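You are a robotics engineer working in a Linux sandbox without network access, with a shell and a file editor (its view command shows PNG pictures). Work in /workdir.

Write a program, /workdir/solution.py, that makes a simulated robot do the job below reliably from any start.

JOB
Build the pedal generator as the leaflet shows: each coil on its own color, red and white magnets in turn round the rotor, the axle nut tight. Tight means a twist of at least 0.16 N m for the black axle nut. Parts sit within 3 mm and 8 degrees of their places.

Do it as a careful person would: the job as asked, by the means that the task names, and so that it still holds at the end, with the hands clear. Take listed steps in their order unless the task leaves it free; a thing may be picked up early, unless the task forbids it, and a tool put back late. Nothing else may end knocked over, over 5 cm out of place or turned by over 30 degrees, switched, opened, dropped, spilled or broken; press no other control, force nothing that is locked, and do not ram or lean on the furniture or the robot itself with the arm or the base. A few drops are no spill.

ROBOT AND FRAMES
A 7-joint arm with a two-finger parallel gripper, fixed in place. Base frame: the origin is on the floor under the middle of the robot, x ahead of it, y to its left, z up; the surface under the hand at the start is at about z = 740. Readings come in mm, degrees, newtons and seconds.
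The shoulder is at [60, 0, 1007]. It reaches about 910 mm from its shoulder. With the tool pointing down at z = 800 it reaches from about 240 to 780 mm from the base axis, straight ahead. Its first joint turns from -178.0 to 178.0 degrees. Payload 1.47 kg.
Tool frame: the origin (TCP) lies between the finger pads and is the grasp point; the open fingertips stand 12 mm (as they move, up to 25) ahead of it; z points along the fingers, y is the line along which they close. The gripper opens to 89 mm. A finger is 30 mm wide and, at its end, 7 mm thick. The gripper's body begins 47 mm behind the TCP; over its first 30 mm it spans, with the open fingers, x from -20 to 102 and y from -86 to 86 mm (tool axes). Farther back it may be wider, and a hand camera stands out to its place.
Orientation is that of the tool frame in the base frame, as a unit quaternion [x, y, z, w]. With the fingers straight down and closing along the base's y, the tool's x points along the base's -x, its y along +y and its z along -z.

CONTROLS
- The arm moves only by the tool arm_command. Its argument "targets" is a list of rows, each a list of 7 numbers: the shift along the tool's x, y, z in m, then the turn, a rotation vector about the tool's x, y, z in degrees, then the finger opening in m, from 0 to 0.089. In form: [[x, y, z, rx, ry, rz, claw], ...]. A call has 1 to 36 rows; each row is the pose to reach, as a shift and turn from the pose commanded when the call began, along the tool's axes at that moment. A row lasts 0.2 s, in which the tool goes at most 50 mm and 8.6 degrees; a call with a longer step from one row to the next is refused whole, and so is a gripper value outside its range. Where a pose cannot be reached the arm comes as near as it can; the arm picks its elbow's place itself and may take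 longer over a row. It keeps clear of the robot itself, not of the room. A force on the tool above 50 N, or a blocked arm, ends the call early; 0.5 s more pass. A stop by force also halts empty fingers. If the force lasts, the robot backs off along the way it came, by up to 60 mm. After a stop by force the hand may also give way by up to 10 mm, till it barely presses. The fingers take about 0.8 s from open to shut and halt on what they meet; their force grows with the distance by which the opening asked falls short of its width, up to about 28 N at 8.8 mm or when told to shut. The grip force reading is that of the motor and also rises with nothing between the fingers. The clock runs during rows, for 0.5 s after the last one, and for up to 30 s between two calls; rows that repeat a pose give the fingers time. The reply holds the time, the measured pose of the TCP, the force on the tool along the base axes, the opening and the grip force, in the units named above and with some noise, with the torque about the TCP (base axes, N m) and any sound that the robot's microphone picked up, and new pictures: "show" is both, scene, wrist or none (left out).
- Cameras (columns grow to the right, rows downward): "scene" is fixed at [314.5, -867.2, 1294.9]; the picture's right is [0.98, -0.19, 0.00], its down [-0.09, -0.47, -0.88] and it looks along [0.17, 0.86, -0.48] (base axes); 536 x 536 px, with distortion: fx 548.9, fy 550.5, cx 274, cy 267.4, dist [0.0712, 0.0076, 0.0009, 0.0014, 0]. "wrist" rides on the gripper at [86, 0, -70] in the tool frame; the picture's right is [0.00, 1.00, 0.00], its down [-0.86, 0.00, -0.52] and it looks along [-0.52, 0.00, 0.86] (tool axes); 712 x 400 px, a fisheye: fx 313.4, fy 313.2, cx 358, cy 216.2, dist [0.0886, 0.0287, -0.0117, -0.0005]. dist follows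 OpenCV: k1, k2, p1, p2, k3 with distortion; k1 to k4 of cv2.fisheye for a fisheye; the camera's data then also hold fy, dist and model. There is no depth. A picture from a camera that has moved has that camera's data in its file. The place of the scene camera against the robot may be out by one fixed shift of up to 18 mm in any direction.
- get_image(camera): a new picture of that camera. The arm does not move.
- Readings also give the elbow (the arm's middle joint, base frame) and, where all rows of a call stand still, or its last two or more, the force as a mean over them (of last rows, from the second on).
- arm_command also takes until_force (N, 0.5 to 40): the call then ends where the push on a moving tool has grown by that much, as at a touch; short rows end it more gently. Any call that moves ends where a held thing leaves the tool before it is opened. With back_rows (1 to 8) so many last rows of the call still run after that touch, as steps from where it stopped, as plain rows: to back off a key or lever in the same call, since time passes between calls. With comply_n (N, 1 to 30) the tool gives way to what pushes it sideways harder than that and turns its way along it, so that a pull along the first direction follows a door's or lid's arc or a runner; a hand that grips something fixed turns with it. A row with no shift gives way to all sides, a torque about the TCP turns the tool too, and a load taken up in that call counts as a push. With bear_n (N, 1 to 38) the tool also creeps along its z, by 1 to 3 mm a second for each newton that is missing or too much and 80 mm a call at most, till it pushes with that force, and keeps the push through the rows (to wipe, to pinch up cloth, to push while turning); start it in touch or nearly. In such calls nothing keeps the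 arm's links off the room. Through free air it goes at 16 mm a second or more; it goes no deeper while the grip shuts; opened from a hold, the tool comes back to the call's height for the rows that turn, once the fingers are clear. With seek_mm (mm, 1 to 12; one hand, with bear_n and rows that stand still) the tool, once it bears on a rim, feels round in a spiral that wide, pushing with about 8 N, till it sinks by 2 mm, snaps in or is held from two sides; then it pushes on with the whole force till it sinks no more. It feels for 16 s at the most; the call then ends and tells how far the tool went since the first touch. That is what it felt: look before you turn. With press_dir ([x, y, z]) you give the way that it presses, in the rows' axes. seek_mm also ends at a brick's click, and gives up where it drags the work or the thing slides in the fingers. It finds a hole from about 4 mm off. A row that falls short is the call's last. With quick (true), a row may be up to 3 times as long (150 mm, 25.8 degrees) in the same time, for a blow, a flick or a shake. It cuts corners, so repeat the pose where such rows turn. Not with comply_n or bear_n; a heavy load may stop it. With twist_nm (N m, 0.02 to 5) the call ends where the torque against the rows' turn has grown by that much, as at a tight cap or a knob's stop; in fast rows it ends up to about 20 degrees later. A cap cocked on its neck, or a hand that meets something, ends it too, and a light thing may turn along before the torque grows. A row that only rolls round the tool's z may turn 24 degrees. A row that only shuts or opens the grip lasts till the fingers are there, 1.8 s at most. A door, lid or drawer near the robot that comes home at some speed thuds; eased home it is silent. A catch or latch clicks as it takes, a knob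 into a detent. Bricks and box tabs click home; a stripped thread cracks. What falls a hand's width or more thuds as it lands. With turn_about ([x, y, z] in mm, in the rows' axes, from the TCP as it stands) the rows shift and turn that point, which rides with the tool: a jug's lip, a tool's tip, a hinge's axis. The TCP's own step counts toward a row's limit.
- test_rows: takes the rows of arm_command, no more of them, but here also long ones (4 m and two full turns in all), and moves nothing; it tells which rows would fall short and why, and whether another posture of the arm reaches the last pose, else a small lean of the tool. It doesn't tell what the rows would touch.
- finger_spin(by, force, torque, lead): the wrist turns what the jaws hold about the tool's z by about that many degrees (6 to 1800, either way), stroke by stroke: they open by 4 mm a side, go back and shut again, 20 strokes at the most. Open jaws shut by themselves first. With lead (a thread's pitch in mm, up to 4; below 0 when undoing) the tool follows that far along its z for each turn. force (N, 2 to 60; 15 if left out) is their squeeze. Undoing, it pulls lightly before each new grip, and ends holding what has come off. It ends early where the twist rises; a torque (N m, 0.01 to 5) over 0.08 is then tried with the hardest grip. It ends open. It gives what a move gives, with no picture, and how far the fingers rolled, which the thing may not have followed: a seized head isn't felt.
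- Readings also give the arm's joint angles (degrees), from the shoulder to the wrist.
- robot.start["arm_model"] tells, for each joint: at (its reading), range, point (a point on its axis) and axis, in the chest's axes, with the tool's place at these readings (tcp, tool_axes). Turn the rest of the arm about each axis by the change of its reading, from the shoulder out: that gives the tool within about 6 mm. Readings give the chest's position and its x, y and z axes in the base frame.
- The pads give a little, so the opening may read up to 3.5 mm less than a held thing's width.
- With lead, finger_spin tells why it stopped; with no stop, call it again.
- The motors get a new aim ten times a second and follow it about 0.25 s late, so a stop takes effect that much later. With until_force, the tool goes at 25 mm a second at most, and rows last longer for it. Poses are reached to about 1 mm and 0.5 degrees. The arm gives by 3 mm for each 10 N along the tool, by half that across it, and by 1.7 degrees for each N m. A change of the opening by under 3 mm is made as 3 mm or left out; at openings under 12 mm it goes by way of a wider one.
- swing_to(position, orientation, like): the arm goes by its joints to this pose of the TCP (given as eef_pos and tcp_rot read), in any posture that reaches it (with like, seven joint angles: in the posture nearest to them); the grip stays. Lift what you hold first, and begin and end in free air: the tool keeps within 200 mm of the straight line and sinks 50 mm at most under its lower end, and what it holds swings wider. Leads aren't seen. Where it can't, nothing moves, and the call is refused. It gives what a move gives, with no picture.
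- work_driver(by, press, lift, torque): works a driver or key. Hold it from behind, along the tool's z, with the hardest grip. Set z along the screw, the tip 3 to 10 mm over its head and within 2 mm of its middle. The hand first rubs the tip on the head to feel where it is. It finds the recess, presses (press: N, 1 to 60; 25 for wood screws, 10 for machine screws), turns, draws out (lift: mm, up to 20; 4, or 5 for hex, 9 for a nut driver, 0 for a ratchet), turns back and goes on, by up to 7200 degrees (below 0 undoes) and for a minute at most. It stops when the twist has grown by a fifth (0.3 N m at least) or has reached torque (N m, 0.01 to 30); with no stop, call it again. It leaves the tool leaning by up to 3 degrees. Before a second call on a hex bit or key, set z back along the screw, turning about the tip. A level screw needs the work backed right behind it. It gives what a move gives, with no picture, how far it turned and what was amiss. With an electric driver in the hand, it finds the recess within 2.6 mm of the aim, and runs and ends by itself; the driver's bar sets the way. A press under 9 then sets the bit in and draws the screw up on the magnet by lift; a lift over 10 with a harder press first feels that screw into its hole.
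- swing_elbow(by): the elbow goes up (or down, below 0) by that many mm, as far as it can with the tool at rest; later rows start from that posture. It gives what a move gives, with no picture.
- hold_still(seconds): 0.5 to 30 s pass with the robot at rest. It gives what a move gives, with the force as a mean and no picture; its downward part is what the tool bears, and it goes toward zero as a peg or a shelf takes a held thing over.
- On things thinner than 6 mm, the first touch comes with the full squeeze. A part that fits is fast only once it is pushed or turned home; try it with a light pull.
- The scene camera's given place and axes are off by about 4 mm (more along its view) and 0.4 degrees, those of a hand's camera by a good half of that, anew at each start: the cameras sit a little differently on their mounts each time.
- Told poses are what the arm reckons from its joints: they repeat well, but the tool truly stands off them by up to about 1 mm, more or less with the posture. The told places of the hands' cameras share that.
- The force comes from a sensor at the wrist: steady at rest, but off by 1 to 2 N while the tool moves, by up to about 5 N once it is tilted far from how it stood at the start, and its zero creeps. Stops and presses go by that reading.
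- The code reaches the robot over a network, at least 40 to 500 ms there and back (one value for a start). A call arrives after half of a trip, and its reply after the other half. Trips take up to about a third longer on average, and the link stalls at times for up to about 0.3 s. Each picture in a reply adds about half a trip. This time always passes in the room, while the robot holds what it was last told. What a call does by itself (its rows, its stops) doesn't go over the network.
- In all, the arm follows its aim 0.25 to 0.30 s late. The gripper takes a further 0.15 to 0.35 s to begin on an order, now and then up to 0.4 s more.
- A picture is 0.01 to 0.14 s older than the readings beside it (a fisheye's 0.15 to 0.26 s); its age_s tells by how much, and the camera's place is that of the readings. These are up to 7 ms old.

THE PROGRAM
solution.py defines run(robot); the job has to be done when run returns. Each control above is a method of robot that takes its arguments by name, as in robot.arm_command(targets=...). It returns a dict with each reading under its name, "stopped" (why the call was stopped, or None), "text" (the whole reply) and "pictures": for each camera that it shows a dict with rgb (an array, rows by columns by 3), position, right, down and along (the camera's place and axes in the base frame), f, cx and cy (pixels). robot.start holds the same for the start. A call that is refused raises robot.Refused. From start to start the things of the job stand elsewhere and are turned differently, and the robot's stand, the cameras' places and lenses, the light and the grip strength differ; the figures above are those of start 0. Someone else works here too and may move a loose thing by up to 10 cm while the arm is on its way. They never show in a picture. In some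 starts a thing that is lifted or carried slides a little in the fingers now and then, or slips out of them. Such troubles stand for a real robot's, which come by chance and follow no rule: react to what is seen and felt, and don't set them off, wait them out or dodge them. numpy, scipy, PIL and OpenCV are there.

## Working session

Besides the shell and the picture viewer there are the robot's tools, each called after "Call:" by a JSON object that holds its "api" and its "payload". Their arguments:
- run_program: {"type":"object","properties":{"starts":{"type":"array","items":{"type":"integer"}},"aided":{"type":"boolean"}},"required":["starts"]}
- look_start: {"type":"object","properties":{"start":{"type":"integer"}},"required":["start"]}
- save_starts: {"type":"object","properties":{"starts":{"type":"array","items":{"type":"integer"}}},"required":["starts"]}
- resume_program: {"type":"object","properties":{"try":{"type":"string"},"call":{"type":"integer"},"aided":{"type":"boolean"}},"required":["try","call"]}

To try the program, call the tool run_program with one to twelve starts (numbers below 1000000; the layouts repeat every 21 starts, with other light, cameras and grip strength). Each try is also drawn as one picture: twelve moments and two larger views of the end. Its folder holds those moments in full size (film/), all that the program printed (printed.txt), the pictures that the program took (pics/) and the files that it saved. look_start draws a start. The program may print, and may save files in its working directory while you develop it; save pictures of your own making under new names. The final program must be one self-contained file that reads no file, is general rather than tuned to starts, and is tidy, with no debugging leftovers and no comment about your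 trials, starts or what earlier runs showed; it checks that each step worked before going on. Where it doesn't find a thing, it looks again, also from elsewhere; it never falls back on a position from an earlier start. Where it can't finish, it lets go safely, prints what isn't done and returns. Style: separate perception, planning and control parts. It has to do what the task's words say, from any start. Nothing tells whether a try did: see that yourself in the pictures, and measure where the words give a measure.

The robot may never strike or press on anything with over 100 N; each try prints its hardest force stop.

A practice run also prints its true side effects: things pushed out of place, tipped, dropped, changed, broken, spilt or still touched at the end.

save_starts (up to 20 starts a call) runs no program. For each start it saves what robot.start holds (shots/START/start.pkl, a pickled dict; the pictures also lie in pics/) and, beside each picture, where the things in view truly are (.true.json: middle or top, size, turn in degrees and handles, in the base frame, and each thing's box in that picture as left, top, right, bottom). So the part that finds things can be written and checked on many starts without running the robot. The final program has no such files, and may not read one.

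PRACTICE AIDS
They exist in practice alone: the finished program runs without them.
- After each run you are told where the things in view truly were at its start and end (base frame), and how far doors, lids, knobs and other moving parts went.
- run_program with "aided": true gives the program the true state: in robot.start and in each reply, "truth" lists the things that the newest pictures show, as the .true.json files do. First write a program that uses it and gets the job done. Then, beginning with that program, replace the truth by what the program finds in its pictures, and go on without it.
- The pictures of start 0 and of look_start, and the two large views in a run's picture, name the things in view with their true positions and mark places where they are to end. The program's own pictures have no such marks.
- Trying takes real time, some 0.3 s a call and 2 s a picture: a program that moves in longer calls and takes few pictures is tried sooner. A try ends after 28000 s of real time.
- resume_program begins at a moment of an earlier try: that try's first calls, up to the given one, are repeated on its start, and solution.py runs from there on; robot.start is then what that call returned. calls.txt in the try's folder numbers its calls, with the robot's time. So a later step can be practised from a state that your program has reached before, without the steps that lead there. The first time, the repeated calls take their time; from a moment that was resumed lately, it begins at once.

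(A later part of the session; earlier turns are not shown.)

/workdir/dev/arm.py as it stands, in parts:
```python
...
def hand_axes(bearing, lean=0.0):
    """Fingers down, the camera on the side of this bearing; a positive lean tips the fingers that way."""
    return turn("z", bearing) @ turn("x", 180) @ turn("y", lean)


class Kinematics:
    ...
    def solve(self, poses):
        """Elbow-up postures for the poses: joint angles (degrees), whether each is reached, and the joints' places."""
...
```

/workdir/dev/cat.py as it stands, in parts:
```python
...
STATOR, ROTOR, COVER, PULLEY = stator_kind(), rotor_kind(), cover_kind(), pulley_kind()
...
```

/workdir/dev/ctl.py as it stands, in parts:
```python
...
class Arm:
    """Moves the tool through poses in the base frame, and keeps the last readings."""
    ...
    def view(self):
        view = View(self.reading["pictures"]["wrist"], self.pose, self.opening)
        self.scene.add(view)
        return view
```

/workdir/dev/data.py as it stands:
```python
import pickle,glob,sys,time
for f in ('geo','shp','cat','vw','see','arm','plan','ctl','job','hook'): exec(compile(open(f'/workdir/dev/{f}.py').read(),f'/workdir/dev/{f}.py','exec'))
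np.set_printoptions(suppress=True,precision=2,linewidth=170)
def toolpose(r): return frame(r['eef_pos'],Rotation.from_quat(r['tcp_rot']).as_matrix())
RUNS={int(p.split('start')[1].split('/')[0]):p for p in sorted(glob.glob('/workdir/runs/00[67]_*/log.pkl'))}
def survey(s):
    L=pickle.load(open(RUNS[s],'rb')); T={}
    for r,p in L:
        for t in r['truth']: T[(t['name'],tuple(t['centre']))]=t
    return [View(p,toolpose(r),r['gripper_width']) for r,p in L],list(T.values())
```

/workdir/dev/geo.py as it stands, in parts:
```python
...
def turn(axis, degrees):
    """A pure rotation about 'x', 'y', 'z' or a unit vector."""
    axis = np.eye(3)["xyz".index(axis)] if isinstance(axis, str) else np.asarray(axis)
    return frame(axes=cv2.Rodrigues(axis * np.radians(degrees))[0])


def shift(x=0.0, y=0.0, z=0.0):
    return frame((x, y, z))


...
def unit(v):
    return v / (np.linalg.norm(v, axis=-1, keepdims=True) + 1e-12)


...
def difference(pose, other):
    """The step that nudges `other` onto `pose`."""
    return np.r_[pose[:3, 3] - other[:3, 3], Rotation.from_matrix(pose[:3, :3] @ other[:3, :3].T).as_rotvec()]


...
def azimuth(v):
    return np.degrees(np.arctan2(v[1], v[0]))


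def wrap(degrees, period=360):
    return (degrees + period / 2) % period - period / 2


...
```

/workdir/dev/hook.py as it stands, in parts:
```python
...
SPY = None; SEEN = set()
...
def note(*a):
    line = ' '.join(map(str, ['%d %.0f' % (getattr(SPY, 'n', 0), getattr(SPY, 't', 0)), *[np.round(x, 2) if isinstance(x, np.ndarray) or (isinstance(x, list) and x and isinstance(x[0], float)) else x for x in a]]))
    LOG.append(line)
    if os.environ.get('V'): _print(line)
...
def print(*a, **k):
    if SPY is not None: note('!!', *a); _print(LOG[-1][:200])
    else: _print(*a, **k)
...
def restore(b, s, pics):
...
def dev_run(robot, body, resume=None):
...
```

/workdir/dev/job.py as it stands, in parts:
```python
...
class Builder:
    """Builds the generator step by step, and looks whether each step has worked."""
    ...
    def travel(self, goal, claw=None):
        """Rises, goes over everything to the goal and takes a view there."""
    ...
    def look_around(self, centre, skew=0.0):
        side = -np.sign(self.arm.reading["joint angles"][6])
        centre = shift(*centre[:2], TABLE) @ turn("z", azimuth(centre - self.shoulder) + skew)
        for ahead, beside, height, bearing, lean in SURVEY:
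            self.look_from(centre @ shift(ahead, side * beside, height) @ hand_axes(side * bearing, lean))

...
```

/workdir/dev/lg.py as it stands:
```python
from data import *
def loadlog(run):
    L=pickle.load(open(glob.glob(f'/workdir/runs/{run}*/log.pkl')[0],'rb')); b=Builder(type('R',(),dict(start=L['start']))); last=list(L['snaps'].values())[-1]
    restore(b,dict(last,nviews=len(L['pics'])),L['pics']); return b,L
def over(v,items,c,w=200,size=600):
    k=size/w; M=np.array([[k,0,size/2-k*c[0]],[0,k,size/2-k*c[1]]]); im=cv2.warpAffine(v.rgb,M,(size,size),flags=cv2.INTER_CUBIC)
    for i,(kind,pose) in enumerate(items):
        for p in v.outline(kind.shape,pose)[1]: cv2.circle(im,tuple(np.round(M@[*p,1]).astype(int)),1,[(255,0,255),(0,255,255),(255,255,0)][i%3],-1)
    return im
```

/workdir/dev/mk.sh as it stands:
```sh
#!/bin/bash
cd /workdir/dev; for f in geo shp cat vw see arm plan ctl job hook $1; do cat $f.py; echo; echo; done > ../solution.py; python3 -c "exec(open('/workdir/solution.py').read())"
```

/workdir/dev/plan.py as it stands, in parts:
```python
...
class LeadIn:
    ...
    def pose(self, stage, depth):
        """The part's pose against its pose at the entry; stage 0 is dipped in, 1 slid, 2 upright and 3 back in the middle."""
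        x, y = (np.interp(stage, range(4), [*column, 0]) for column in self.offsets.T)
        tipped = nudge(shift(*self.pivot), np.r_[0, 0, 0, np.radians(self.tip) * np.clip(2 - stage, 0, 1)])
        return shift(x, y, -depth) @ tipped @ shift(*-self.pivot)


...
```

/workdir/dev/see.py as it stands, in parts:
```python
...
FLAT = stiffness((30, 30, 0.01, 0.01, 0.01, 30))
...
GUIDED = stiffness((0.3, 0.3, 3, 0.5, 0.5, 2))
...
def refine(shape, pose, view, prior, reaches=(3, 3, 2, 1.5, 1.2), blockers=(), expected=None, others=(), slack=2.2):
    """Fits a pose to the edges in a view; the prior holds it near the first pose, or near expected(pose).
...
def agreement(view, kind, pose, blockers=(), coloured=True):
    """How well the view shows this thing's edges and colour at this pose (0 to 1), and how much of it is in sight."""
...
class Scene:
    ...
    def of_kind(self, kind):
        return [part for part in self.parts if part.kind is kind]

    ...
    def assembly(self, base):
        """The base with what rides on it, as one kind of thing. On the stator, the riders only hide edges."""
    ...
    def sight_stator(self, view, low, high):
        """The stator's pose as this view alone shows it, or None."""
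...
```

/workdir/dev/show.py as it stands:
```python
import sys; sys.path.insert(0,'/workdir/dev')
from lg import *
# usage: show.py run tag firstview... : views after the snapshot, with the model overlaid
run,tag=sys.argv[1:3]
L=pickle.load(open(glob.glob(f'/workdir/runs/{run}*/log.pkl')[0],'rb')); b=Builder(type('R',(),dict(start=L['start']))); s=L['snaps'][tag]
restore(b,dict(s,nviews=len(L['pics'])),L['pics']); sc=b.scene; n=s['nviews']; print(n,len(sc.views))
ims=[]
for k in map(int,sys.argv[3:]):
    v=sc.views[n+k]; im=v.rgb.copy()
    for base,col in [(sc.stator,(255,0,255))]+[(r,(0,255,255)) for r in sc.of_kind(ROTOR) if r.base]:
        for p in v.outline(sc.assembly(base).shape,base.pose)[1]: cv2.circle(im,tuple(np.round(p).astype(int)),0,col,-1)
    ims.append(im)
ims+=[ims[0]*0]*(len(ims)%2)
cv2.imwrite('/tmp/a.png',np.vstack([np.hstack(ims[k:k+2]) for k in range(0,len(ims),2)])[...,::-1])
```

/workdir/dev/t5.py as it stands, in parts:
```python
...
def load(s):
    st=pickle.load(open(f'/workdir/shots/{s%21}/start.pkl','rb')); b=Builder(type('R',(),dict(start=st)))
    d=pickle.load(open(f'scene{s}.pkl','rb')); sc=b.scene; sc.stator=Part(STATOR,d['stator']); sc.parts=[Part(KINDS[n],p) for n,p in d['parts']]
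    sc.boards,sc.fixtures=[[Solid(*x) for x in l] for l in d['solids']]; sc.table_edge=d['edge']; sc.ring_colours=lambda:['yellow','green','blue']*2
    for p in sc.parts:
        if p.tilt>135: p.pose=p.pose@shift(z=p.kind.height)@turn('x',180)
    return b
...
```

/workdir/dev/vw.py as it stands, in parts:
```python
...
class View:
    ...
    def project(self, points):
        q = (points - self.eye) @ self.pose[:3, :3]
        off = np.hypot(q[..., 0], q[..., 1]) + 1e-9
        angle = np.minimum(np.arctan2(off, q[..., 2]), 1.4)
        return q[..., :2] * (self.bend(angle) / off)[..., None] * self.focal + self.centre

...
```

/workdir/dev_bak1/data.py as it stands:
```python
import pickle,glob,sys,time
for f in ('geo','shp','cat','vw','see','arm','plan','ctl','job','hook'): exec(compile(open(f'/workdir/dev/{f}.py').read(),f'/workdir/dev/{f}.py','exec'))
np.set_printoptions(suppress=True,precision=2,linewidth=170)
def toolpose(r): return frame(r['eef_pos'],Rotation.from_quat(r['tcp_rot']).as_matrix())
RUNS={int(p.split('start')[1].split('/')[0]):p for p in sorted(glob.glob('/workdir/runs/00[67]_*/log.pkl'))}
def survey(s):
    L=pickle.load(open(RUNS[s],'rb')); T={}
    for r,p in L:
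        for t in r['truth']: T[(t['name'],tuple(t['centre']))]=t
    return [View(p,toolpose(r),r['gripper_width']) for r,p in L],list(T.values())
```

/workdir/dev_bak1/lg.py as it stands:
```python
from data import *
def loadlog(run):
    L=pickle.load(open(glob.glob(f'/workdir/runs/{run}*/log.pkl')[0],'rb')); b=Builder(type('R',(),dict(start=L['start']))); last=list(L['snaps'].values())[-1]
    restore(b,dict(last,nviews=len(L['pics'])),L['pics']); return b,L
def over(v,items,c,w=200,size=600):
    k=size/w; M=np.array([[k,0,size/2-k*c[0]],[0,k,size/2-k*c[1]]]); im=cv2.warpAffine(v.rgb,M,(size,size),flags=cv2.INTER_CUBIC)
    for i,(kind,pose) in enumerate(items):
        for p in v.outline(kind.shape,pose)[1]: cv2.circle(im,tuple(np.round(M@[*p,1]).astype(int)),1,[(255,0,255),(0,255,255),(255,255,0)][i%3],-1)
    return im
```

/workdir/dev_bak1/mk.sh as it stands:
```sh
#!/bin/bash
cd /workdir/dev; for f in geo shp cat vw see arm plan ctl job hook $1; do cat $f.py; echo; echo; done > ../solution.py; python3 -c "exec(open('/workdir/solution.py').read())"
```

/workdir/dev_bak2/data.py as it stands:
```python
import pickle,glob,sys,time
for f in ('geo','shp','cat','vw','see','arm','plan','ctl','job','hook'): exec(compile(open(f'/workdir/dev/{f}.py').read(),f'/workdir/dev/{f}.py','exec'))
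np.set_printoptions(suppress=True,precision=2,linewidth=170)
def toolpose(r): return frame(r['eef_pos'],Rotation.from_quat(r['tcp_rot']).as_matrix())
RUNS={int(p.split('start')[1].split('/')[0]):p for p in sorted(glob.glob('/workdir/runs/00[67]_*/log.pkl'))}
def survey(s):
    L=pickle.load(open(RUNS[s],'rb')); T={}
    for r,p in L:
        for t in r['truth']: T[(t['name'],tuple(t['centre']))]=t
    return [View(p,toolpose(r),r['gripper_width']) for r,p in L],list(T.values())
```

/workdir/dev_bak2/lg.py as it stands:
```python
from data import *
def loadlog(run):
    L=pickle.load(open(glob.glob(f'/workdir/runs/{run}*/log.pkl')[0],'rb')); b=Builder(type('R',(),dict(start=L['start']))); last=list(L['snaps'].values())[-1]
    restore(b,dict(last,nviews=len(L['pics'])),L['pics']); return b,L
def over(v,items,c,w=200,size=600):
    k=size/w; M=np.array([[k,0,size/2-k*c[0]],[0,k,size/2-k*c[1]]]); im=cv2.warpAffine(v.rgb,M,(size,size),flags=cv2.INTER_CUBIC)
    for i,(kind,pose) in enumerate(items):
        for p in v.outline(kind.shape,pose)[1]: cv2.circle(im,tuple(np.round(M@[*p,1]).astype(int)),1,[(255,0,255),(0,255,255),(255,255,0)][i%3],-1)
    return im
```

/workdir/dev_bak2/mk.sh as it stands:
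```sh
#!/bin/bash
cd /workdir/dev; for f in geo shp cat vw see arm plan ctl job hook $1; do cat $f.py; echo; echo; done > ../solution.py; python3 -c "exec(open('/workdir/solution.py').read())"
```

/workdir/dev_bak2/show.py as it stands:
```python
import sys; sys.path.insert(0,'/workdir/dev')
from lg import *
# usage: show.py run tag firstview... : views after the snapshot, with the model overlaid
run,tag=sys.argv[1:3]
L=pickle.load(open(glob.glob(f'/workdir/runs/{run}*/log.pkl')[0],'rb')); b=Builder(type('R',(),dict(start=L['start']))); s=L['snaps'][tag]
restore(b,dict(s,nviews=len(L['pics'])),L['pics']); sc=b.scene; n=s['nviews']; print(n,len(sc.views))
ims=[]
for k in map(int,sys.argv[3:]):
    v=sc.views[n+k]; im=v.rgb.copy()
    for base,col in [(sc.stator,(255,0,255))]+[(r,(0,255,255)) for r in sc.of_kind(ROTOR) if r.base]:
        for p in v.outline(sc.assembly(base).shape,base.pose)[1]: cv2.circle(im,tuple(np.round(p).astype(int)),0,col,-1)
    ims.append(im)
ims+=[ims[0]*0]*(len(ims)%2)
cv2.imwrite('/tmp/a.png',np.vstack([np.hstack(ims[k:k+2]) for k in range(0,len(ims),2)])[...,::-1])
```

```bash
cd /workdir; grep -h -E "at pick|move None|==" runs/028*/notes.txt | sed 's/  */ /g' | cut -c1-140; for r in 021 024; do echo $r; grep -h -E "at pick|move None" runs/$r*/notes.txt | sed 's/  */ /g' | cut -c1-140; done; cat dev/r11.py
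```

```text
9 22 == 0
12 46 at pick [ 0.48 0.45 -0.77 -0. 0.11 0.08] [-25.1 55.8 52.9 88.3 -48.8 61.3 35.4]
19 61 move None [ 0.15 0.46 -2.82 0.03 0.11 -0.09] [-61.2 29.8 58.4 107.9 -28.9 59.4 52.4]
19 61 == 6
23 68 at pick [-0.31 -0.39 -0.66 -0.11 -0. 0.01] [-60.8 18.7 64.9 143.1 -32.4 32.9 28.4]
30 82 == 7
33 89 at pick [-0.44 -0.12 0.3 0.15 -0.08 -0.04] [ -4.3 69.1 51.2 58.6 -50.5 60.8 16.6]
42 107 at pick [-0.02 -0.3 -0.43 -0. 0. 0.18] [-18.8 28.4 65.1 134.4 -41.5 40.7 29.7]
45 115 == drop7
48 122 == 8
51 129 at pick [ 0.26 0.16 -0.26 -0.24 -0.09 0.01] [-45.1 70.8 51.9 52.9 -50.7 74.4 6.6]
54 136 == drop8
69 184 at pick [ 0.27 0.55 -0.02 0.12 -0.12 -0.16] [-65.7 56.7 83. 121.1 -76.5 80.4 -43.2]
77 200 == 9
80 206 at pick [ 0.34 0.38 -0.24 -0.25 -0.16 0.14] [-77.3 38.1 64.3 128.2 -77.6 58.1 88.7]
83 213 == drop9
89 257 at pick [ 0.02 0.25 0.62 0.1 -0.05 0.01] [-69.2 60.1 79.9 112.5 -64.5 70.3 -14.7]
98 275 at pick [-0.35 0.12 0.04 0. 0.26 -0.07] [-22.5 51.5 71.3 117.9 -56.9 75.4 13.2]
110 300 move None [-0.61 1.14 -3.31 0. 0. 0. ] [-73.2 53.8 86.4 111.9 -56.3 73.5 -20.3]
110 300 == 10
114 307 at pick [ 0.07 -0.53 -0.46 0.07 0.14 0.07] [-79.7 62. 71.4 103.2 -64.8 67.7 -23.1]
117 313 == drop10
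123 338 at pick [-0.13 -0.37 0.26 0.09 -0.08 -0.14] [-74.2 62.9 85.5 119.4 -67.9 73.4 -56.6]
131 353 == 11
134 359 at pick [-0.1 -0.38 -0.66 0. -0. 0.19] [-66.8 64.6 67.1 89.3 -62.5 69.7 -11. ]
137 366 == drop11
143 410 at pick [ 0.09 0.31 0.33 0.08 -0.14 -0.17] [-82.3 36.6 79.7 132. -48.1 51.8 62.9]
151 424 == 12
154 431 at pick [ 0.75 0.03 -0.06 -0. 0. 0.35] [-110. 34.4 59.6 127.5 -45.3 43.2 106.9]
157 439 == drop12
172 500 at pick [ 0.2 0.26 0.13 -0.15 -0.07 -0.1 ] [-53.3 2. 43.8 149.2 0.7 13.6 -18.4]
181 516 at pick [-0.24 0.3 0.24 -0.06 0.15 -0.07] [-79.6 15.2 29.8 136.8 -15.1 30.9 11.4]
189 532 == 13
192 540 at pick [-0.84 -0.74 -0.36 -0.07 0.09 0.26] [-70.1 25. 30.1 123.4 -21. 36.6 82.7]
195 546 == drop13
201 590 at pick [ 0.35 -0.29 0.2 -0.04 0.2 -0.1 ] [-65.5 33.1 61.9 118.7 -45.9 62. -31.1]
210 608 at pick [ 0.07 0.42 -0.26 0.01 -0.25 0.05] [-118.1 36.5 68.3 133.3 -51.7 44.5 37.4]
218 625 == 16
219 629 move None [-19.83 32.47 2.35 1.11 0.48 -5.22] [-175.6 -77.1 90.7 60.8 81.2 89.2 -18. ]
220 631 move None [-15.89 35.1 90.32 1.09 0.36 -4.89] [-175.5 -77.1 90.8 60.9 81.1 89.1 -17.9]
221 632 at pick [-14.49 34.2 102.72 0.93 -0.06 -4.41] [-175.2 -77.5 91.1 61.6 81.6 88.1 -18.7]
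225 638 move None [ 17.63 19.69 -22.7 3.9 -8.07 -115.68] [-175.3 -77.2 91. 61.4 81.4 88.4 -18.6]
226 639 move None [ 20.52 11.94 -21.5 -3.66 -6.55 -6.43] [-175.1 -77.1 90.9 61.8 81.4 88.4 -18.8]
227 640 move None [ 11.25 12.5 -21. -8.13 -0.16 102.99] [-175.4 -78.5 88.5 60.8 83. 90.1 -18.4]
239 676 at pick [ 0.07 -0.08 -0.18 -0.01 -0.01 -0.11] [-45.5 64.7 27.3 55.3 -29.2 57.5 13.1]
248 694 at pick [-0.55 -0.25 -0.22 0.07 -0.08 0.13] [-84.5 16.8 27.4 136.3 -14.2 30. -5.1]
251 701 == drop16
254 708 == 17
257 716 at pick [0.25 0.16 0.46 0.29 0.14 0.12] [-37.9 62.5 37.7 62.7 -36.3 65.8 36. ]
260 723 == drop17
266 743 at pick [ 0.14 0.45 0.48 -0.17 0.03 -0.17] [-66.4 24.6 59.3 122.5 -24.9 46.9 -1.1]
278 768 == 18
281 774 at pick [ 0.27 -0.42 0.02 -0.11 0.12 0.05] [-32.5 41.4 44.1 105.7 -37.8 48.9 32.6]
284 780 == drop18
290 794 at pick [-0.27 0.31 0.12 -0.07 0.24 -0.14] [-44. 36.8 49.2 118.1 -41. 44. -55.7]
297 806 == 20
021
12 48 at pick [ 0.28 0.39 -0.17 0.11 -0.04 -0.01] [-77.5 43.9 45.6 102.1 -39.2 51.2 30.9]
22 67 at pick [ 0.23 0.18 -0.37 0.16 -0.2 0.25] [-64.2 51.9 55.8 98.7 -50. 57.8 -15. ]
32 86 at pick [ 0.06 -0. 0.23 -0.08 0.08 -0.21] [-69.1 33.6 41.6 114.9 -32.4 43.6 76.5]
39 100 at pick [ 0.12 0.06 -0.47 0.08 0.08 0.18] [-74.2 38.9 41.9 107.3 -34.6 47.4 80. ]
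49 121 at pick [ 0.26 0.79 -0.28 -0.19 -0.21 -0.06] [-96.1 70.9 65.6 84.2 -40.6 60.6 -62. ]
56 133 move None [ 0.29 0.56 -2.54 0. 0. 0. ] [-91. 57.7 67.1 76. -52.5 78.6 -86.4]
59 143 at pick [-0.27 0. 0.15 0.22 0.37 -0.07] [-94.6 21.2 44.8 139.4 18. 15.5 101.1]
66 154 move None [-0.17 0.25 -2.62 0.1 0.01 -0. ] [-84.1 37.6 35.2 85.3 -23.8 65. 119.5]
69 163 at pick [ 0.39 0.7 0.63 0.21 -0.08 0.05] [-91.8 31. 55.7 128.9 -41. 40.1 36. ]
82 187 at pick [ 0.24 -0.36 0.37 0.2 -0.08 -0.26] [-52.3 57.1 19.7 76.6 -85.5 40.7 103.5]
89 207 at pick [-0.67 0.14 -0.15 0.01 0.11 0.3 ] [-53.5 13.5 4.8 140.2 -68.6 30.1 -54.3]
98 227 at pick [-0. -0.49 0.55 -0.09 -0.24 -0.08] [-87.4 11.5 30.6 145.8 -99.6 19.6 -56.4]
108 249 at pick [-0.08 0.77 -0.46 0.12 0.2 0.26] [-39.2 12.9 -16.9 137.3 7.1 30.8 0.2]
118 269 at pick [ 0.85 -0.36 0.76 0. -0.19 -0.17] [-29.9 55.2 -1. 64.5 4.4 52.6 -21. ]
127 285 at pick [-0.84 -0.2 -0.23 -0. 0. -0.1 ] [-15.6 11.2 2.6 137.3 -0.9 31.5 0.4]
134 300 move None [ 0.04 0.36 -3.03 0.05 0.08 -0. ] [-43.9 41.2 -17.1 73.9 12. 66.8 -2.6]
137 307 at pick [-0.5 0.71 0.04 -0.1 0.12 0.03] [-75.4 28.8 -19.4 114.4 14.5 39. -93.1]
148 329 at pick [-0.04 -0.11 -0.16 0.32 -0.12 0.24] [-57.1 57.1 -15.1 62.5 14.6 62.4 -30.1]
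159 351 at pick [-0.14 -0.69 -0.46 0.02 0.11 0.09] [-79.2 56.2 -14.4 64.1 13.5 61.3 -74. ]
170 374 at pick [ 0.45 0.2 0.44 -0.11 0.04 0.19] [-69.2 55.8 -17. 65.3 15.9 61. -42.5]
181 401 at pick [0.14 0.1 0.58 0.35 0.09 0.1 ] [-65.6 54.3 -18. 73.9 23.6 40.5 -18.5]
190 419 at pick [-0.07 0.42 -0.46 0.09 0.24 -0.11] [-50.5 14.7 -25.5 136.9 12. 30.6 81.4]
193 425 move None [ 0.38 0.31 0.24 -0.05 0.05 4.74] [-45.7 40.1 -17.4 85.9 13.5 56.1 106.1]
194 428 move None [-0.46 -2.2 -4.11 0.13 -0. -0.27] [-43.8 16.6 -6.9 105. -9.1 46.7 43.7]
024
12 51 at pick [-0.5 -0.15 -0.47 0. -0. 0.02] [ 137.7 -29.6 -128.4 126.3 -36.7 40.4 22.5]
22 71 at pick [ 0.03 -0.21 0.13 0.16 -0.02 -0.05] [ 156.3 -43. -121. 115.5 -49. 50.6 -12.4]
29 85 at pick [-0.01 0.1 0.63 -0.11 -0.04 -0.11] [ 153.8 -39.6 -127.5 114. -43. 48.1 5.9]
39 103 at pick [ 0.26 -0.65 -0.37 -0.23 0.01 0.04] [ 76.6 19.2 -56.8 141.6 31.3 31.6 -3. ]
49 123 at pick [ 0.01 -0.16 -0.07 0.1 0.05 0.3 ] [ 28.9 39.6 -26.8 98.1 22.9 47.8 -63.9]
68 154 at pick [ 0.36 -0.6 0.43 -0.04 -0.11 -0.06] [ 39.1 47.5 -35.6 88.7 31.8 54.2 35.2]
78 175 at pick [ 0.37 -0.51 0.43 0.16 -0.01 0.07] [ 66.9 27. -44.6 125.1 30.5 39. -82.9]
91 200 at pick [-0.06 -0.1 0.15 0.07 0.28 0.28] [ 70.8 29.8 -52.7 132.8 -8.2 38.2 -65.7]
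100 220 at pick [-0.17 -0.08 -0.35 0.01 0.12 -0.26] [ 65.6 37.8 -47.7 113.7 49. 74.9 14.2]
109 238 at pick [ 0.56 -0.17 0.68 0.15 0.07 0.08] [ 131.6 -34.1 -113.7 145.9 33.7 16. 64.6]
118 255 at pick [-0.09 0.08 0.38 0.05 -0.04 0.1 ] [ 134.2 -32.2 -115.3 145. 40.9 16.2 60.5]
127 271 at pick [-0.01 0.24 0.08 0.12 0.01 0.04] [ 134.8 -31.2 -115.7 145.2 42.9 17.4 58.4]
136 288 at pick [ 0.01 0.28 0.48 -0.18 0.08 -0.15] [ 136.6 -29.7 -117.2 144.6 44.3 19. 57.2]
145 304 at pick [ 0.36 -0.31 0.28 0.23 -0.05 -0. ] [ 136. -30.1 -116.8 144.8 44.7 18.6 56.7]
154 324 at pick [-0.02 -0.42 -0.16 -0.02 0.11 -0.35] [ 49.1 12.9 -14.1 137. 6.1 30.7 5.8]
164 345 at pick [-0.2 0.06 -0.23 -0.08 0.21 -0.01] [ 31.6 45.4 -13.5 81.2 11.7 55. -26.6]
177 374 at pick [ 0.06 -0.85 -0.46 0.02 0.16 0.1 ] [ -6. 34.6 -23. 104.3 18.2 44.9 -113.7]
188 395 at pick [-0.31 -0.18 -0.66 -0.06 0.1 -0.21] [ 1.6 23.2 -25.1 122.9 15.9 37.1 -98.2]
199 420 at pick [ 0.33 -0.09 0.74 0.16 0.2 0.08] [-27.4 17.4 -27. 133.1 14.6 32.4 67.4]
210 444 at pick [ 0.38 -0.03 -0.06 -0.05 0.1 0.02] [-10.1 35. -24.8 104.2 19.6 45.2 82.6]
221 468 at pick [ 0.08 -0.43 -0.06 0.02 0.16 0.03] [-17.9 26.6 -21. 116.6 14.5 39.5 55.2]
228 483 move None [-2.35 0.15 -8.26 -0.38 0.42 -0.48] [-11.3 13.4 -1.9 127.2 0.9 39.6 -90.9]
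236 500 at pick [-0.11 0.19 -0.56 0.15 0.07 0.35] [-19.2 19.3 -13.8 128.6 8.6 33.1 0.9]
247 528 at pick [ 0.2 -0.1 -0.51 -0.04 -0.01 -0.05] [ 28.7 52.7 -43.2 103.1 -31. 14.4 95.4]
256 553 at pick [-0.64 -0.72 -0.38 -0.23 0.1 0.26] [ 110.6 -14.5 -146.2 140.4 -49. 29. -74.5]
265 574 at pick [-0.03 0.55 0.02 0.09 0.06 -0. ] [ 89.8 -21.1 -124.9 139.3 -59.2 35.7 -67.7]
274 594 at pick [ 0.27 0.1 -0.48 -0.1 -0.27 0.01] [ 87. -22.9 -122.1 139. -61.7 37.1 -66. ]
283 614 at pick [ 0.04 0.06 -0.08 0.15 -0.21 -0.06] [ 22.9 19.2 -52.7 144.1 3.2 19. -111.4]
292 634 at pick [-0.29 0.16 -0.28 -0.07 0.05 -0. ] [ 88.2 -22.3 -123. 139. -60.7 37. -66.4]
301 655 at pick [-0.13 0.5 -0.08 0.02 0.03 -0.31] [ 88.6 -21.6 -123.6 139.4 -60.2 36.2 -67.3]
310 676 at pick [ 0.29 -0.1 0.22 -0.08 -0.07 0.07] [ 87.7 -22.4 -122.2 139.1 -61.1 37.2 -66.2]
319 696 at pick [-0.13 -0.17 -0.48 -0.08 -0.05 0.09] [ 87.5 -22.5 -122.7 139.1 -61.3 36.9 -66.9]
328 717 at pick [ 0.19 -0.04 -0.08 0.09 0.1 0.01] [ 87.5 -22.6 -122.2 139. -60.9 37.2 -66.7]
339 747 at pick [-0.48 0.27 -0.58 0.33 -0.05 -0.21] [ 87.8 -22.3 -122.7 139.2 -60.4 36.9 -66.8]
348 767 at pick [ 0.1 -0.48 0.02 0.08 -0.1 -0.13] [ 23.4 19.8 -53.4 144. 5.2 19. -113.7]
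357 788 at pick [-0.27 -0.37 0.02 0. -0.15 0.08] [ 26.6 20.9 -55.6 144.2 8.9 19. -116.1]
366 808 at pick [-0.69 0.05 -0.48 0.01 0.07 0.14] [ 24.5 19.7 -54.1 144.4 5.1 18.9 -113.8]
LIMIT = 2
DROPS = {1: (0, 0), 2: (10, 10), 3: (22, -18), 6: (12, 0), 7: (0, 0), 8: (0, 0), 9: (0, 0), 10: (4, 5), 11: (-14, 6), 12: (0, 12), 16: (0, 0), 17: (0, 0), 18: (0, 16), 19: (0, 0)}
NOW = [None]
_insert = Builder.insert
def _insert2(b, seat, tool):
    off = DROPS.pop(NOW[0], None)
    if off is None: return _insert(b, seat, tool)
    b.travel(shift(*off) @ b.hover(tool, b.grip.width)[0])
    b.arm.follow([b.arm.aim] * 3, b.grip.width + 8)
    b.held, b.lead = None, (b.arm.pose[:3, 3], len(b.scene.views))
    SNAP('drop%d' % NOW[0])
    raise Trouble('dropped')
Builder.insert = _insert2
_search = Builder.search
def _search2(b, seat):
    t0 = time.process_time(); r = _search(b, seat); sc = b.scene
    T = {(t['name'], tuple(t['centre'])): t for k in list(SPY.truths)[-3:] for t in SPY.truths[k]}
    known = [p for p in sc.parts if p.base]
    note('  search', r, '%.0f s' % (time.process_time() - t0), [(p.centre.round(1), round(p.tilt)) for p in sc.loose(seat.kind) if np.linalg.norm(p.centre - sc.stator.centre) < 150],
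         [(t['name'], t['centre'], t['tilt']) for t in T.values() if np.linalg.norm(np.array(t['centre']) - sc.stator.centre) < 130 and 'stator' not in t['name'] and all(np.linalg.norm(p.centre - t['centre']) > 3 for p in known)])
    return r
Builder.search = _search2
RESUME = ('/workdir/runs/026_start31/log.pkl', 'drop1')
def run(robot):
    def body(b, mark):
        global SNAP
        SNAP = mark
        seats = [Seat(KINDS[n], KINDS[bn], *rest) for n, bn, *rest in b.extra]
        first = int(RESUME[1].replace('drop', ''))
        if 'drop' in RESUME[1]:
            DROPS.pop(first, 0); b.lead = b.arm.pose[:3, 3], len(b.scene.views)
        for k, seat in enumerate(seats):
            if k in (4, 5, 13, 14, 15) or k < first: continue
            mark('%d' % k); note(seat.kind.name); NOW[0] = k
            try: b.fit(seat)
            except Trouble as t:
                print('GAVE UP', t); b.withdraw(); b.lead = None
                if k in (6, 7) or k > 15: break
        mark('20')
    dev_run(robot, body, RESUME)
```

```bash
cd /workdir; python3 dev/show.py 028 17 -3 -2 -1 0
```

```text
127 145
```

View /tmp/a.png

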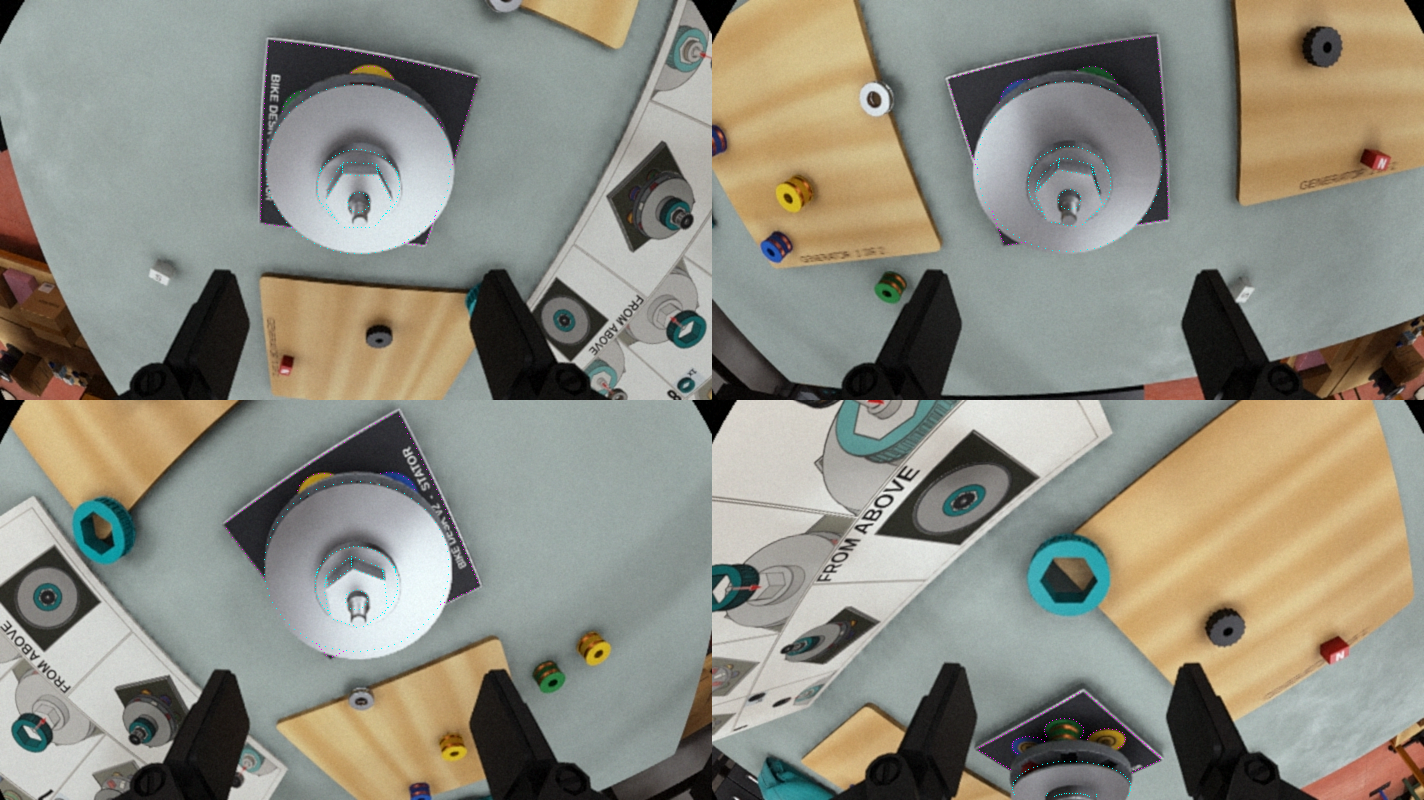

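```bash
cd /workdir/dev; cat > t11.py <<'E'
from lg import *
L=pickle.load(open(glob.glob('/workdir/runs/028*/log.pkl')[0],'rb')); b=Builder(type('R',(),dict(start=L['start']))); s=L['snaps']['17']
restore(b,dict(s,nviews=len(L['pics'])),L['pics']); sc=b.scene; n=s['nviews']
rot=sc.of_kind(ROTOR)[0]; K=sc.assembly(rot); ims=[]
for k in (-3,-2,-1):
    v=sc.views[n+k]; ims.append(over(v,[(K,rot.pose)],v.project(rot.centre+(0,0,10)),160,480))
    print([(sp,round(agreement(v,K,refine(K.shape,rot.pose@turn('z',sp),v,FLAT,(6,4,3,2,1.5,1.2)))[0],2)) for sp in range(-30,31,10)])
    cov=sc.of_kind(COVER)[0]
    print([(sp,round(agreement(v,COVER,refine(COVER.shape,cov.pose@turn('z',sp),v,GUIDED))[0],2)) for sp in range(-30,31,10)])
print(azimuth(rot.pose[:,0]),azimuth(cov.pose[:,0]))
for t in ('8','9','16'):
    print(t,[azimuth(p[1][:,0]) for p in L['snaps'][t]['parts'] if p[0]=='rotor'])
cv2.imwrite('/tmp/a.png',np.hstack(ims)[...,::-1])
E
python3 t11.py
```

```text
[(-30, np.float64(0.27)), (-20, np.float64(0.33)), (-10, np.float64(0.32)), (0, np.float64(0.32)), (10, np.float64(0.32)), (20, np.float64(0.29)), (30, np.float64(0.29))]
[(-30, np.float64(0.31)), (-20, np.float64(0.32)), (-10, np.float64(0.33)), (0, np.float64(0.34)), (10, np.float64(0.32)), (20, np.float64(0.3)), (30, np.float64(0.31))]
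[(-30, np.float64(0.3)), (-20, np.float64(0.32)), (-10, np.float64(0.33)), (0, np.float64(0.35)), (10, np.float64(0.35)), (20, np.float64(0.34)), (30, np.float64(0.29))]
[(-30, np.float64(0.31)), (-20, np.float64(0.31)), (-10, np.float64(0.31)), (0, np.float64(0.3)), (10, np.float64(0.33)), (20, np.float64(0.31)), (30, np.float64(0.31))]
[(-30, np.float64(0.27)), (-20, np.float64(0.37)), (-10, np.float64(0.37)), (0, np.float64(0.37)), (10, np.float64(0.37)), (20, np.float64(0.27)), (30, np.float64(0.27))]
[(-30, np.float64(0.24)), (-20, np.float64(0.24)), (-10, np.float64(0.25)), (0, np.float64(0.24)), (10, np.float64(0.24)), (20, np.float64(0.23)), (30, np.float64(0.25))]
9.059624445126945 8.997952914630847
8 [np.float64(94.77730991492307)]
9 [np.float64(5.164592564056153)]
16 [np.float64(8.893793970348028)]
```

View /tmp/a.png

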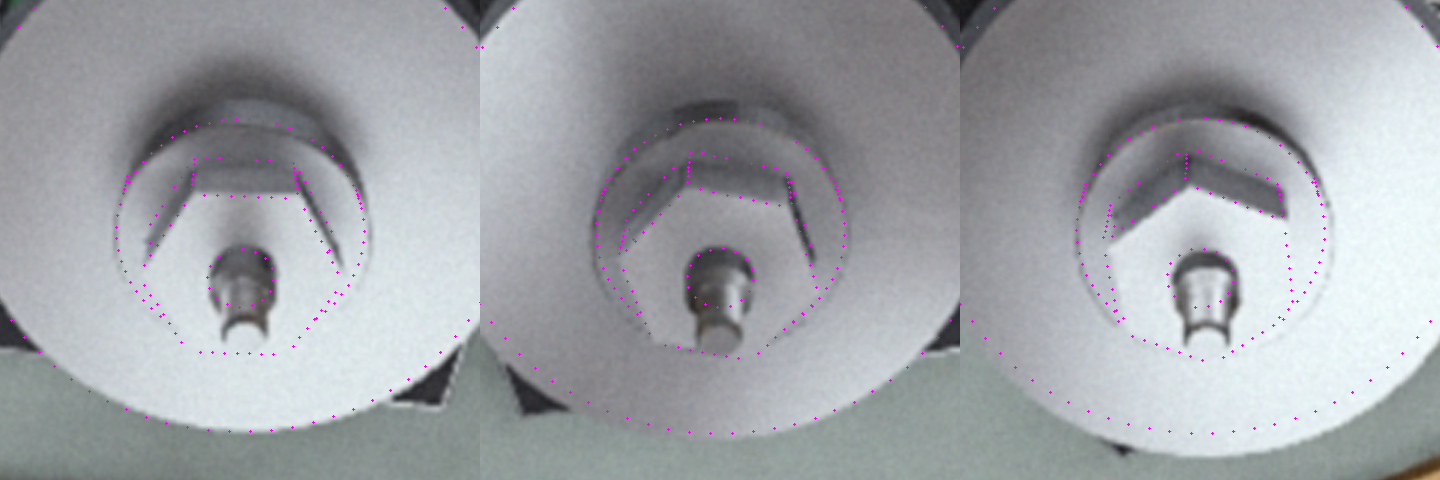

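```bash
cd /workdir; sed -n '/== 16/,/== 19/p' runs/024*/notes.txt | sed 's/  */ /g' | cut -c1-150 | head -70
cat > dev/r12.py <<'E'
def run(robot):
    def body(b, mark):
        arm = b.arm
        _f = Arm.follow
        def f(self, *a, **k):
            r = _f(self, *a, **k); nat = self.kinematics.solve(self.pose)
            note('post', self.reading['joint angles'], 'nat', nat[0][0].round(), 'elbow', self.reading['elbow'], nat[2][0][3].round()); return r
        Arm.follow = f
        arm.view()
        centre = b.sight_stator([])[:3, 3]
        b.look_around(centre)
        def el(by):
            r = SPY.swing_elbow(by=by); arm.reading = r; note('swing', by, r['joint angles'], r['elbow'], difference(arm.pose, arm.aim) * (1, 1, 1, 57, 57, 57), r['stopped'], r['text'][:300]); 
        el(300)
        b.travel(shift(*centre[:2], 900) @ hand_axes(0))
        el(300)
        el(-150)
        el(300)
        tool = shift(*(b.shoulder + unit((centre - b.shoulder) * (1, 1, 0)) * 420)[:2], 1000) @ hand_axes(0)
        b.travel(tool)
        for flip in (1, 0):
            nat = arm.kinematics.solve(tool)[0][0]
            like = wrap(nat * (1, -1, 1, 1, 1, 1, 1) + (150, 0, -150, 0, 0, 0, 0)) if flip else nat
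            r = SPY.swing_to(position=arm.reading['eef_pos'], orientation=arm.reading['tcp_rot'], like=like.tolist()); arm.reading = r
            note('swing_to', like, r['joint angles'], r['elbow'], difference(arm.pose, arm.aim) * (1, 1, 1, 57, 57, 57), r['stopped'], r['text'][:300])
            el(300)
            b.travel(shift(0, 0, 10) @ tool)
    dev_run(robot, body)
E
dev/mk.sh r12
```

```text
(no output)
```

Call:
{"api": "run_program", "payload": {"starts": [36], "aided": true}}

```text
start 36: the program ran to its end; ended at 42 s after 21 calls; force stops 0; side effects: none; picture: runs/029_start36/film.png
truly, at the start (base frame, mm): stator plate middle [531.0, -64.0, 794.0], turned -88.0 degrees; yellow coil middle [644.0, 64.0, 758.0], turned -104.0 degrees; green coil middle [526.0, 74.0, 758.0], turned -149.0 degrees; blue coil middle [663.0, 126.0, 758.0], turned 93.0 degrees; yellow coil middle [445.0, 115.0, 750.0], turned 45.0 degrees; green coil middle [501.0, 185.0, 758.0], turned -90.0 degrees; blue coil middle [501.0, 260.0, 758.0], turned -90.0 degrees; brass axle sleeve middle [482.0, 35.0, 751.0], turned 3.0 degrees; magnet rotor middle [655.0, 237.0, 774.0], turned -78.0 degrees; north magnet middle [708.0, -171.0, 747.0], turned 29.0 degrees; south magnet middle [446.0, -192.0, 747.0], turned -109.0 degrees; north magnet middle [566.0, -252.0, 756.0], turned -105.0 degrees; south magnet middle [512.0, -195.0, 756.0], turned -117.0 degrees; north magnet middle [315.0, -366.0, 748.0], turned -133.0 degrees; south magnet middle [452.0, -257.0, 748.0], turned 140.0 degrees; north magnet middle [469.0, -320.0, 756.0], turned -106.0 degrees
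truly, at the end (base frame, mm): stator plate middle [531.0, -64.0, 794.0], turned -88.0 degrees; yellow coil middle [644.0, 64.0, 758.0], turned -104.0 degrees; green coil middle [526.0, 74.0, 758.0], turned -149.0 degrees; blue coil middle [663.0, 126.0, 758.0], turned 93.0 degrees; yellow coil middle [445.0, 115.0, 750.0], turned 45.0 degrees; green coil middle [501.0, 185.0, 758.0], turned -90.0 degrees; blue coil middle [501.0, 260.0, 758.0], turned -90.0 degrees; brass axle sleeve middle [482.0, 35.0, 751.0], turned 3.0 degrees; magnet rotor middle [655.0, 237.0, 774.0], turned -78.0 degrees; north magnet middle [708.0, -171.0, 747.0], turned 29.0 degrees; south magnet middle [446.0, -192.0, 747.0], turned -109.0 degrees; north magnet middle [566.0, -252.0, 756.0], turned -105.0 degrees; south magnet middle [512.0, -195.0, 756.0], turned -117.0 degrees; north magnet middle [315.0, -366.0, 748.0], turned -133.0 degrees; south magnet middle [452.0, -257.0, 748.0], turned 140.0 degrees; north magnet middle [469.0, -320.0, 756.0], turned -106.0 degrees
```

```bash
cd /workdir; cat runs/029*/notes.txt | sed 's/  */ /g' | cut -c1-420; tail -30 runs/024*/notes.txt | cut -c1-150
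```

```text
1 3 post [ 80.2 -34.2 -75.2 127.6 -41.3 65.2 -110.9] nat [ -5. -6. 0. 130. -4. 52. -139.] elbow [ 84. -159.8 1256.9] [ 79. -1. 1304.]
2 5 post [ 88.8 -37.5 -72.4 135.9 -14.1 56.4 -79. ] nat [ 9. -9. 0. 135. 27. 61. -112.] elbow [ 106. -166.9 1248.9] [ 64. 1. 1305.]
3 8 post [ 142.9 -31.5 -120.9 104.6 -15.8 42.9 -37.5] nat [ 14. 19. 0. 104. 23. 44. -63.] elbow [ 227.9 -70.1 1243. ] [ 199. 34. 1268.]
4 10 post [ 123.3 -5.4 -125.1 122.5 -0.6 43. -18.8] nat [ -3. 3. 0. 123. 6. 43. -24.] elbow [ 128.1 -25.1 1296.1] [ 128. -3. 1297.]
5 13 post [ 34.2 -44.9 -41.4 156.7 -39.9 50.4 30.3] nat [ -8. -35. 0. 159. -0. 40. 0.] elbow [ -68.9 -129. 1242. ] [ -63. 18. 1278.]
6 15 post [ 36. -3.8 -50.1 139.8 -36.9 19.3 51.1] nat [-14. -3. 0. 140. -31. 18. 47.] elbow [ 95. -23.9 1302. ] [ 98. -9. 1302.]
7 17 post [ 15.2 27.9 -51.9 104.4 8.2 42.4 42.6] nat [-30. 19. 0. 104. -23. 45. 63.] elbow [ 230.9 4.1 1251.1] [ 185. -72. 1267.]
8 20 post [ 83.6 25.5 -113.8 136.1 -0.9 55.2 91.3] nat [-26. -9. 0. 135. -27. 61. 113.] elbow [ 120.1 101. 1281. ] [ 65. -2. 1305.]
9 22 post [ 91.3 22.1 -108.5 128.6 28.8 58.6 120.1] nat [-12. -6. 0. 130. 4. 53. 139.] elbow [ 108. 96.2 1285. ] [ 80. -4. 1304.]
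10 23 swing 300 [ 110.7 11.3 -124.6 129.6 15.4 54.2 130.3] [ 89.9 42.2 1300. ] [-0.06 -0.09 -0.08 -0.08 0.22 -0.07] None time_s: 23.2
eef_pos: [492.3, -79.8, 937.4]
tcp_rot: [-0.231, 0.972, 0.01, 0.04]
wrist_force: [-0.2, 0.0, 0.1]
ft_torque: [-0.01, -0.02, 0.0]
gripper_width: 88.9
gripper_force: 0.1
joint angles: [110.7, 11.3, -124.6, 129.6, 15.4, 54.2, 130.3]
elbow: [89.9, 42.2, 1300.0]
out of reach, approached as f
11 26 post [ 117.4 -9.7 -123.8 121.8 -9.9 53.4 -0.8] nat [ -8. 6. 0. 122. 0. 53. -8.] elbow [ 135. -48.9 1290.9] [ 140. -11. 1294.]
12 27 swing 300 [ 117.4 -9.7 -123.8 121.8 -9.9 53.4 -0.8] [ 135. -48.9 1290.9] [-0.04 0.05 -0.32 0.1 0.19 -0. ] None time_s: 27.0
eef_pos: [529.5, -67.3, 899.6]
tcp_rot: [1.0, 0.0, -0.002, -0.001]
wrist_force: [-0.2, -0.5, 0.2]
ft_torque: [0.08, -0.03, 0.0]
gripper_width: 88.9
gripper_force: 0.1
joint angles: [117.4, -9.7, -123.8, 121.8, -9.9, 53.4, -0.8]
elbow: [135.0, -48.9, 1290.9]
out of reach, approached as f
13 29 swing -150 [ 97.3 -63. -82.5 116.8 -62.4 84.1 34.6] [ 144. -248.9 1145.9] [ 0.16 0.15 -0.02 0.21 -0.03 -0.11] None time_s: 28.9
eef_pos: [529.7, -67.2, 899.9]
tcp_rot: [1.0, -0.001, 0.0, -0.002]
wrist_force: [-0.3, -0.4, -0.5]
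ft_torque: [0.04, -0.05, 0.0]
gripper_width: 88.9
gripper_force: 0.0
joint angles: [97.3, -63.0, -82.5, 116.8, -62.4, 84.1, 34.6]
elbow: [144.0, -248.9, 1145.9]
chest position: [0.1, 0.1, 
14 31 swing 300 [ 117.1 -9.7 -123.5 121.9 -9.9 53.3 -0.7] [ 134. -49.1 1290.9] [ 0.06 0.45 -0.32 0.21 0.08 -0.11] None time_s: 30.7
eef_pos: [529.6, -66.9, 899.6]
tcp_rot: [1.0, -0.001, -0.001, -0.002]
wrist_force: [-0.2, -0.2, 0.1]
ft_torque: [0.04, -0.03, 0.0]
gripper_width: 88.9
gripper_force: 0.1
joint angles: [117.1, -9.7, -123.5, 121.9, -9.9, 53.3, -0.7]
elbow: [134.0, -49.1, 1290.9]
out of reach, approached a
15 32 post [ 116. 17.7 -129.8 122.7 14.5 69.4 -20.5] nat [ -8. -11. 0. 123. 0. 68. -8.] elbow [ 71. 69.2 1296.2] [ 57. 1. 1305.]
16 34 swing_to [ 141.82 10.59 -150. 122.85 0. 67.74 -8.17] [ 132.7 13.4 -144.1 122.9 8.5 68.2 -15.4] [ 64.2 41. 1302. ] [-0.25 0.12 -0.49 0.11 -0.1 0.1 ] None time_s: 33.7
eef_pos: [475.5, -59.5, 999.5]
tcp_rot: [1.0, 0.001, 0.001, -0.001]
wrist_force: [-0.1, -0.2, 0.5]
ft_torque: [0.03, -0.02, 0.0]
gripper_width: 88.9
gripper_force: 0.0
joint angles: [132.7, 13.4, -144.1, 122.9, 8.5, 68.2, -15.4]
elbow: [64.2, 41.0, 1302.0]
chest position: [0.1, 0.1, 100
17 35 swing 300 [ 132.6 13.5 -144. 122.9 8.6 68.2 -15.5] [ 64.2 41. 1302. ] [-0.25 0.12 -0.28 0.11 -0.1 0.1 ] None time_s: 34.7
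eef_pos: [475.5, -59.5, 999.7]
tcp_rot: [1.0, 0.001, 0.001, -0.001]
wrist_force: [0.0, -0.1, 0.2]
ft_torque: [0.01, -0.01, 0.01]
gripper_width: 88.9
gripper_force: 0.0
joint angles: [132.6, 13.5, -144.0, 122.9, 8.6, 68.2, -15.5]
elbow: [64.2, 41.0, 1302.0]
out of reach, approached as fa
18 36 post [ 132.2 14. -143.9 121.6 8.8 69.9 -15.7] nat [ -8. -11. 0. 122. 0. 69. -8.] elbow [ 63.1 43. 1302.1] [ 55. 1. 1305.]
19 40 swing_to [ -8.18 -10.59 0. 122.85 0. 67.74 -8.17] [ -7. -11.1 -1.4 121.7 0.2 69.2 -8.5] [ 55. -1. 1305.] [-0.64 -0.45 -0.57 0.44 -0.1 -0.02] None time_s: 40.1
eef_pos: [475.1, -60.1, 1009.4]
tcp_rot: [1.0, 0.0, 0.001, -0.004]
wrist_force: [0.1, 0.0, -0.1]
ft_torque: [0.0, 0.01, 0.0]
gripper_width: 88.9
gripper_force: 0.1
joint angles: [-7.0, -11.1, -1.4, 121.7, 0.2, 69.2, -8.5]
elbow: [55.0, -1.0, 1305.0]
chest position: [0.1, 0.1, 1007.1]
ch
20 41 swing 300 [ -6.9 -11.1 -1.5 121.7 0.2 69.2 -8.4] [ 55. -1. 1305.] [-0.44 -0.25 -0.47 0.44 -0.21 -0.02] None time_s: 41.0
eef_pos: [475.3, -59.9, 1009.5]
tcp_rot: [1.0, 0.0, 0.002, -0.004]
wrist_force: [0.0, 0.1, 0.0]
ft_torque: [-0.02, 0.0, 0.0]
gripper_width: 88.9
gripper_force: 0.0
joint angles: [-6.9, -11.1, -1.5, 121.7, 0.2, 69.2, -8.4]
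elbow: [55.0, -1.0, 1305.0]
out of reach, approached as far as th
21 42 post [ -6.9 -10.8 -1.3 121.5 -0.2 69.5 -8.1] nat [ -8. -11. 0. 121. 0. 69. -8.] elbow [ 55.9 -0.9 1305.2] [ 57. 1. 1305.]
337 743 refit red magnet [0.73 0.96 0.  ] tilt 90>90 score 0.68 1.00
339 747   at pick [-0.48  0.27 -0.58  0.33 -0.05 -0.21] [  87.8  -22.3 -122.7  139.2  -60.4   36.9  -66.8]
340 749   grip 22.0 25.1 [-0.3  0.  -0.3] [ 0.01 -0.03  0.01] straight False
341 753     slide 1.0 tilt 0.3 gain 0.02
341 753   in hand [-0.32  0.19 -0.17  0.05  0.62 -0.03] 0.60 1.00
341 753     truth-before [-0.15 -0.82 -0.61] truth-fit [ 0.19 -1.01 -0.35] north magnet 15 14
343 758   set down True [ 0.22 -0.34  0.57]
346 764 refit red magnet [ 0.    0.6  -0.58] tilt 90>90 score 0.64 1.00
348 767   at pick [ 0.1  -0.48  0.02  0.08 -0.1  -0.13] [  23.4   19.8  -53.4  144.     5.2   19.  -113.7]
349 769   grip 22.0 24.5 [-0.5  0.6  0.2] [-0.05 -0.09  0.03] straight False
350 773     slide 3.4 tilt 0.3 gain 0.11
350 773   in hand [-2.83  0.6   1.81 -0.16  0.25  0.15] 0.58 1.00
350 773     truth-before [-1.    0.13 -0.13] truth-fit [ 1.84 -0.49 -1.9 ] north magnet 15 15
352 779   set down True [ 0.77 -0.1  -1.12]
355 784 refit red magnet [0.18 3.29 1.1 ] tilt 90>90 score 0.68 1.00
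357 788   at pick [-0.27 -0.37  0.02  0.   -0.15  0.08] [  26.6   20.9  -55.6  144.2    8.9   19.  -116.1]
358 789   grip 22.0 25.0 [-0.5  0.2 -0.1] [-0.01 -0.08  0.02] straight False
359 793     slide 2.9 tilt 0.2 gain 0.11
359 793   in hand [-2.58  0.7   1.42 -0.16  0.22  0.15] 0.60 1.00
359 793     truth-before [-0.62  0.4  -0.24] truth-fit [ 1.97 -0.31 -1.63] north magnet 15 15
361 799   set down True [-0.1   0.32 -0.82]
364 804 refit red magnet [0.21 2.48 0.76] tilt 90>90 score 0.62 1.00
366 808   at pick [-0.69  0.05 -0.48  0.01  0.07  0.14] [  24.5   19.7  -54.1  144.4    5.1   18.9 -113.8]
367 810   grip 22.0 24.5 [-0.6  0.1  0.2] [-0.01 -0.11  0.04] straight False
368 814     slide 1.9 tilt 0.5 gain 0.06
368 814   in hand [-0.17  0.77  0.1   0.12  0.73 -0.04] 0.56 1.00
368 814     truth-before [-0.3   0.27 -0.21] truth-fit [-0.1  -0.5  -0.21] north magnet 15 14
370 820   set down True [0.15 0.42 0.2 ]
372 823 !! GAVE UP the red magnet could not be fitted
372 823 == x
```

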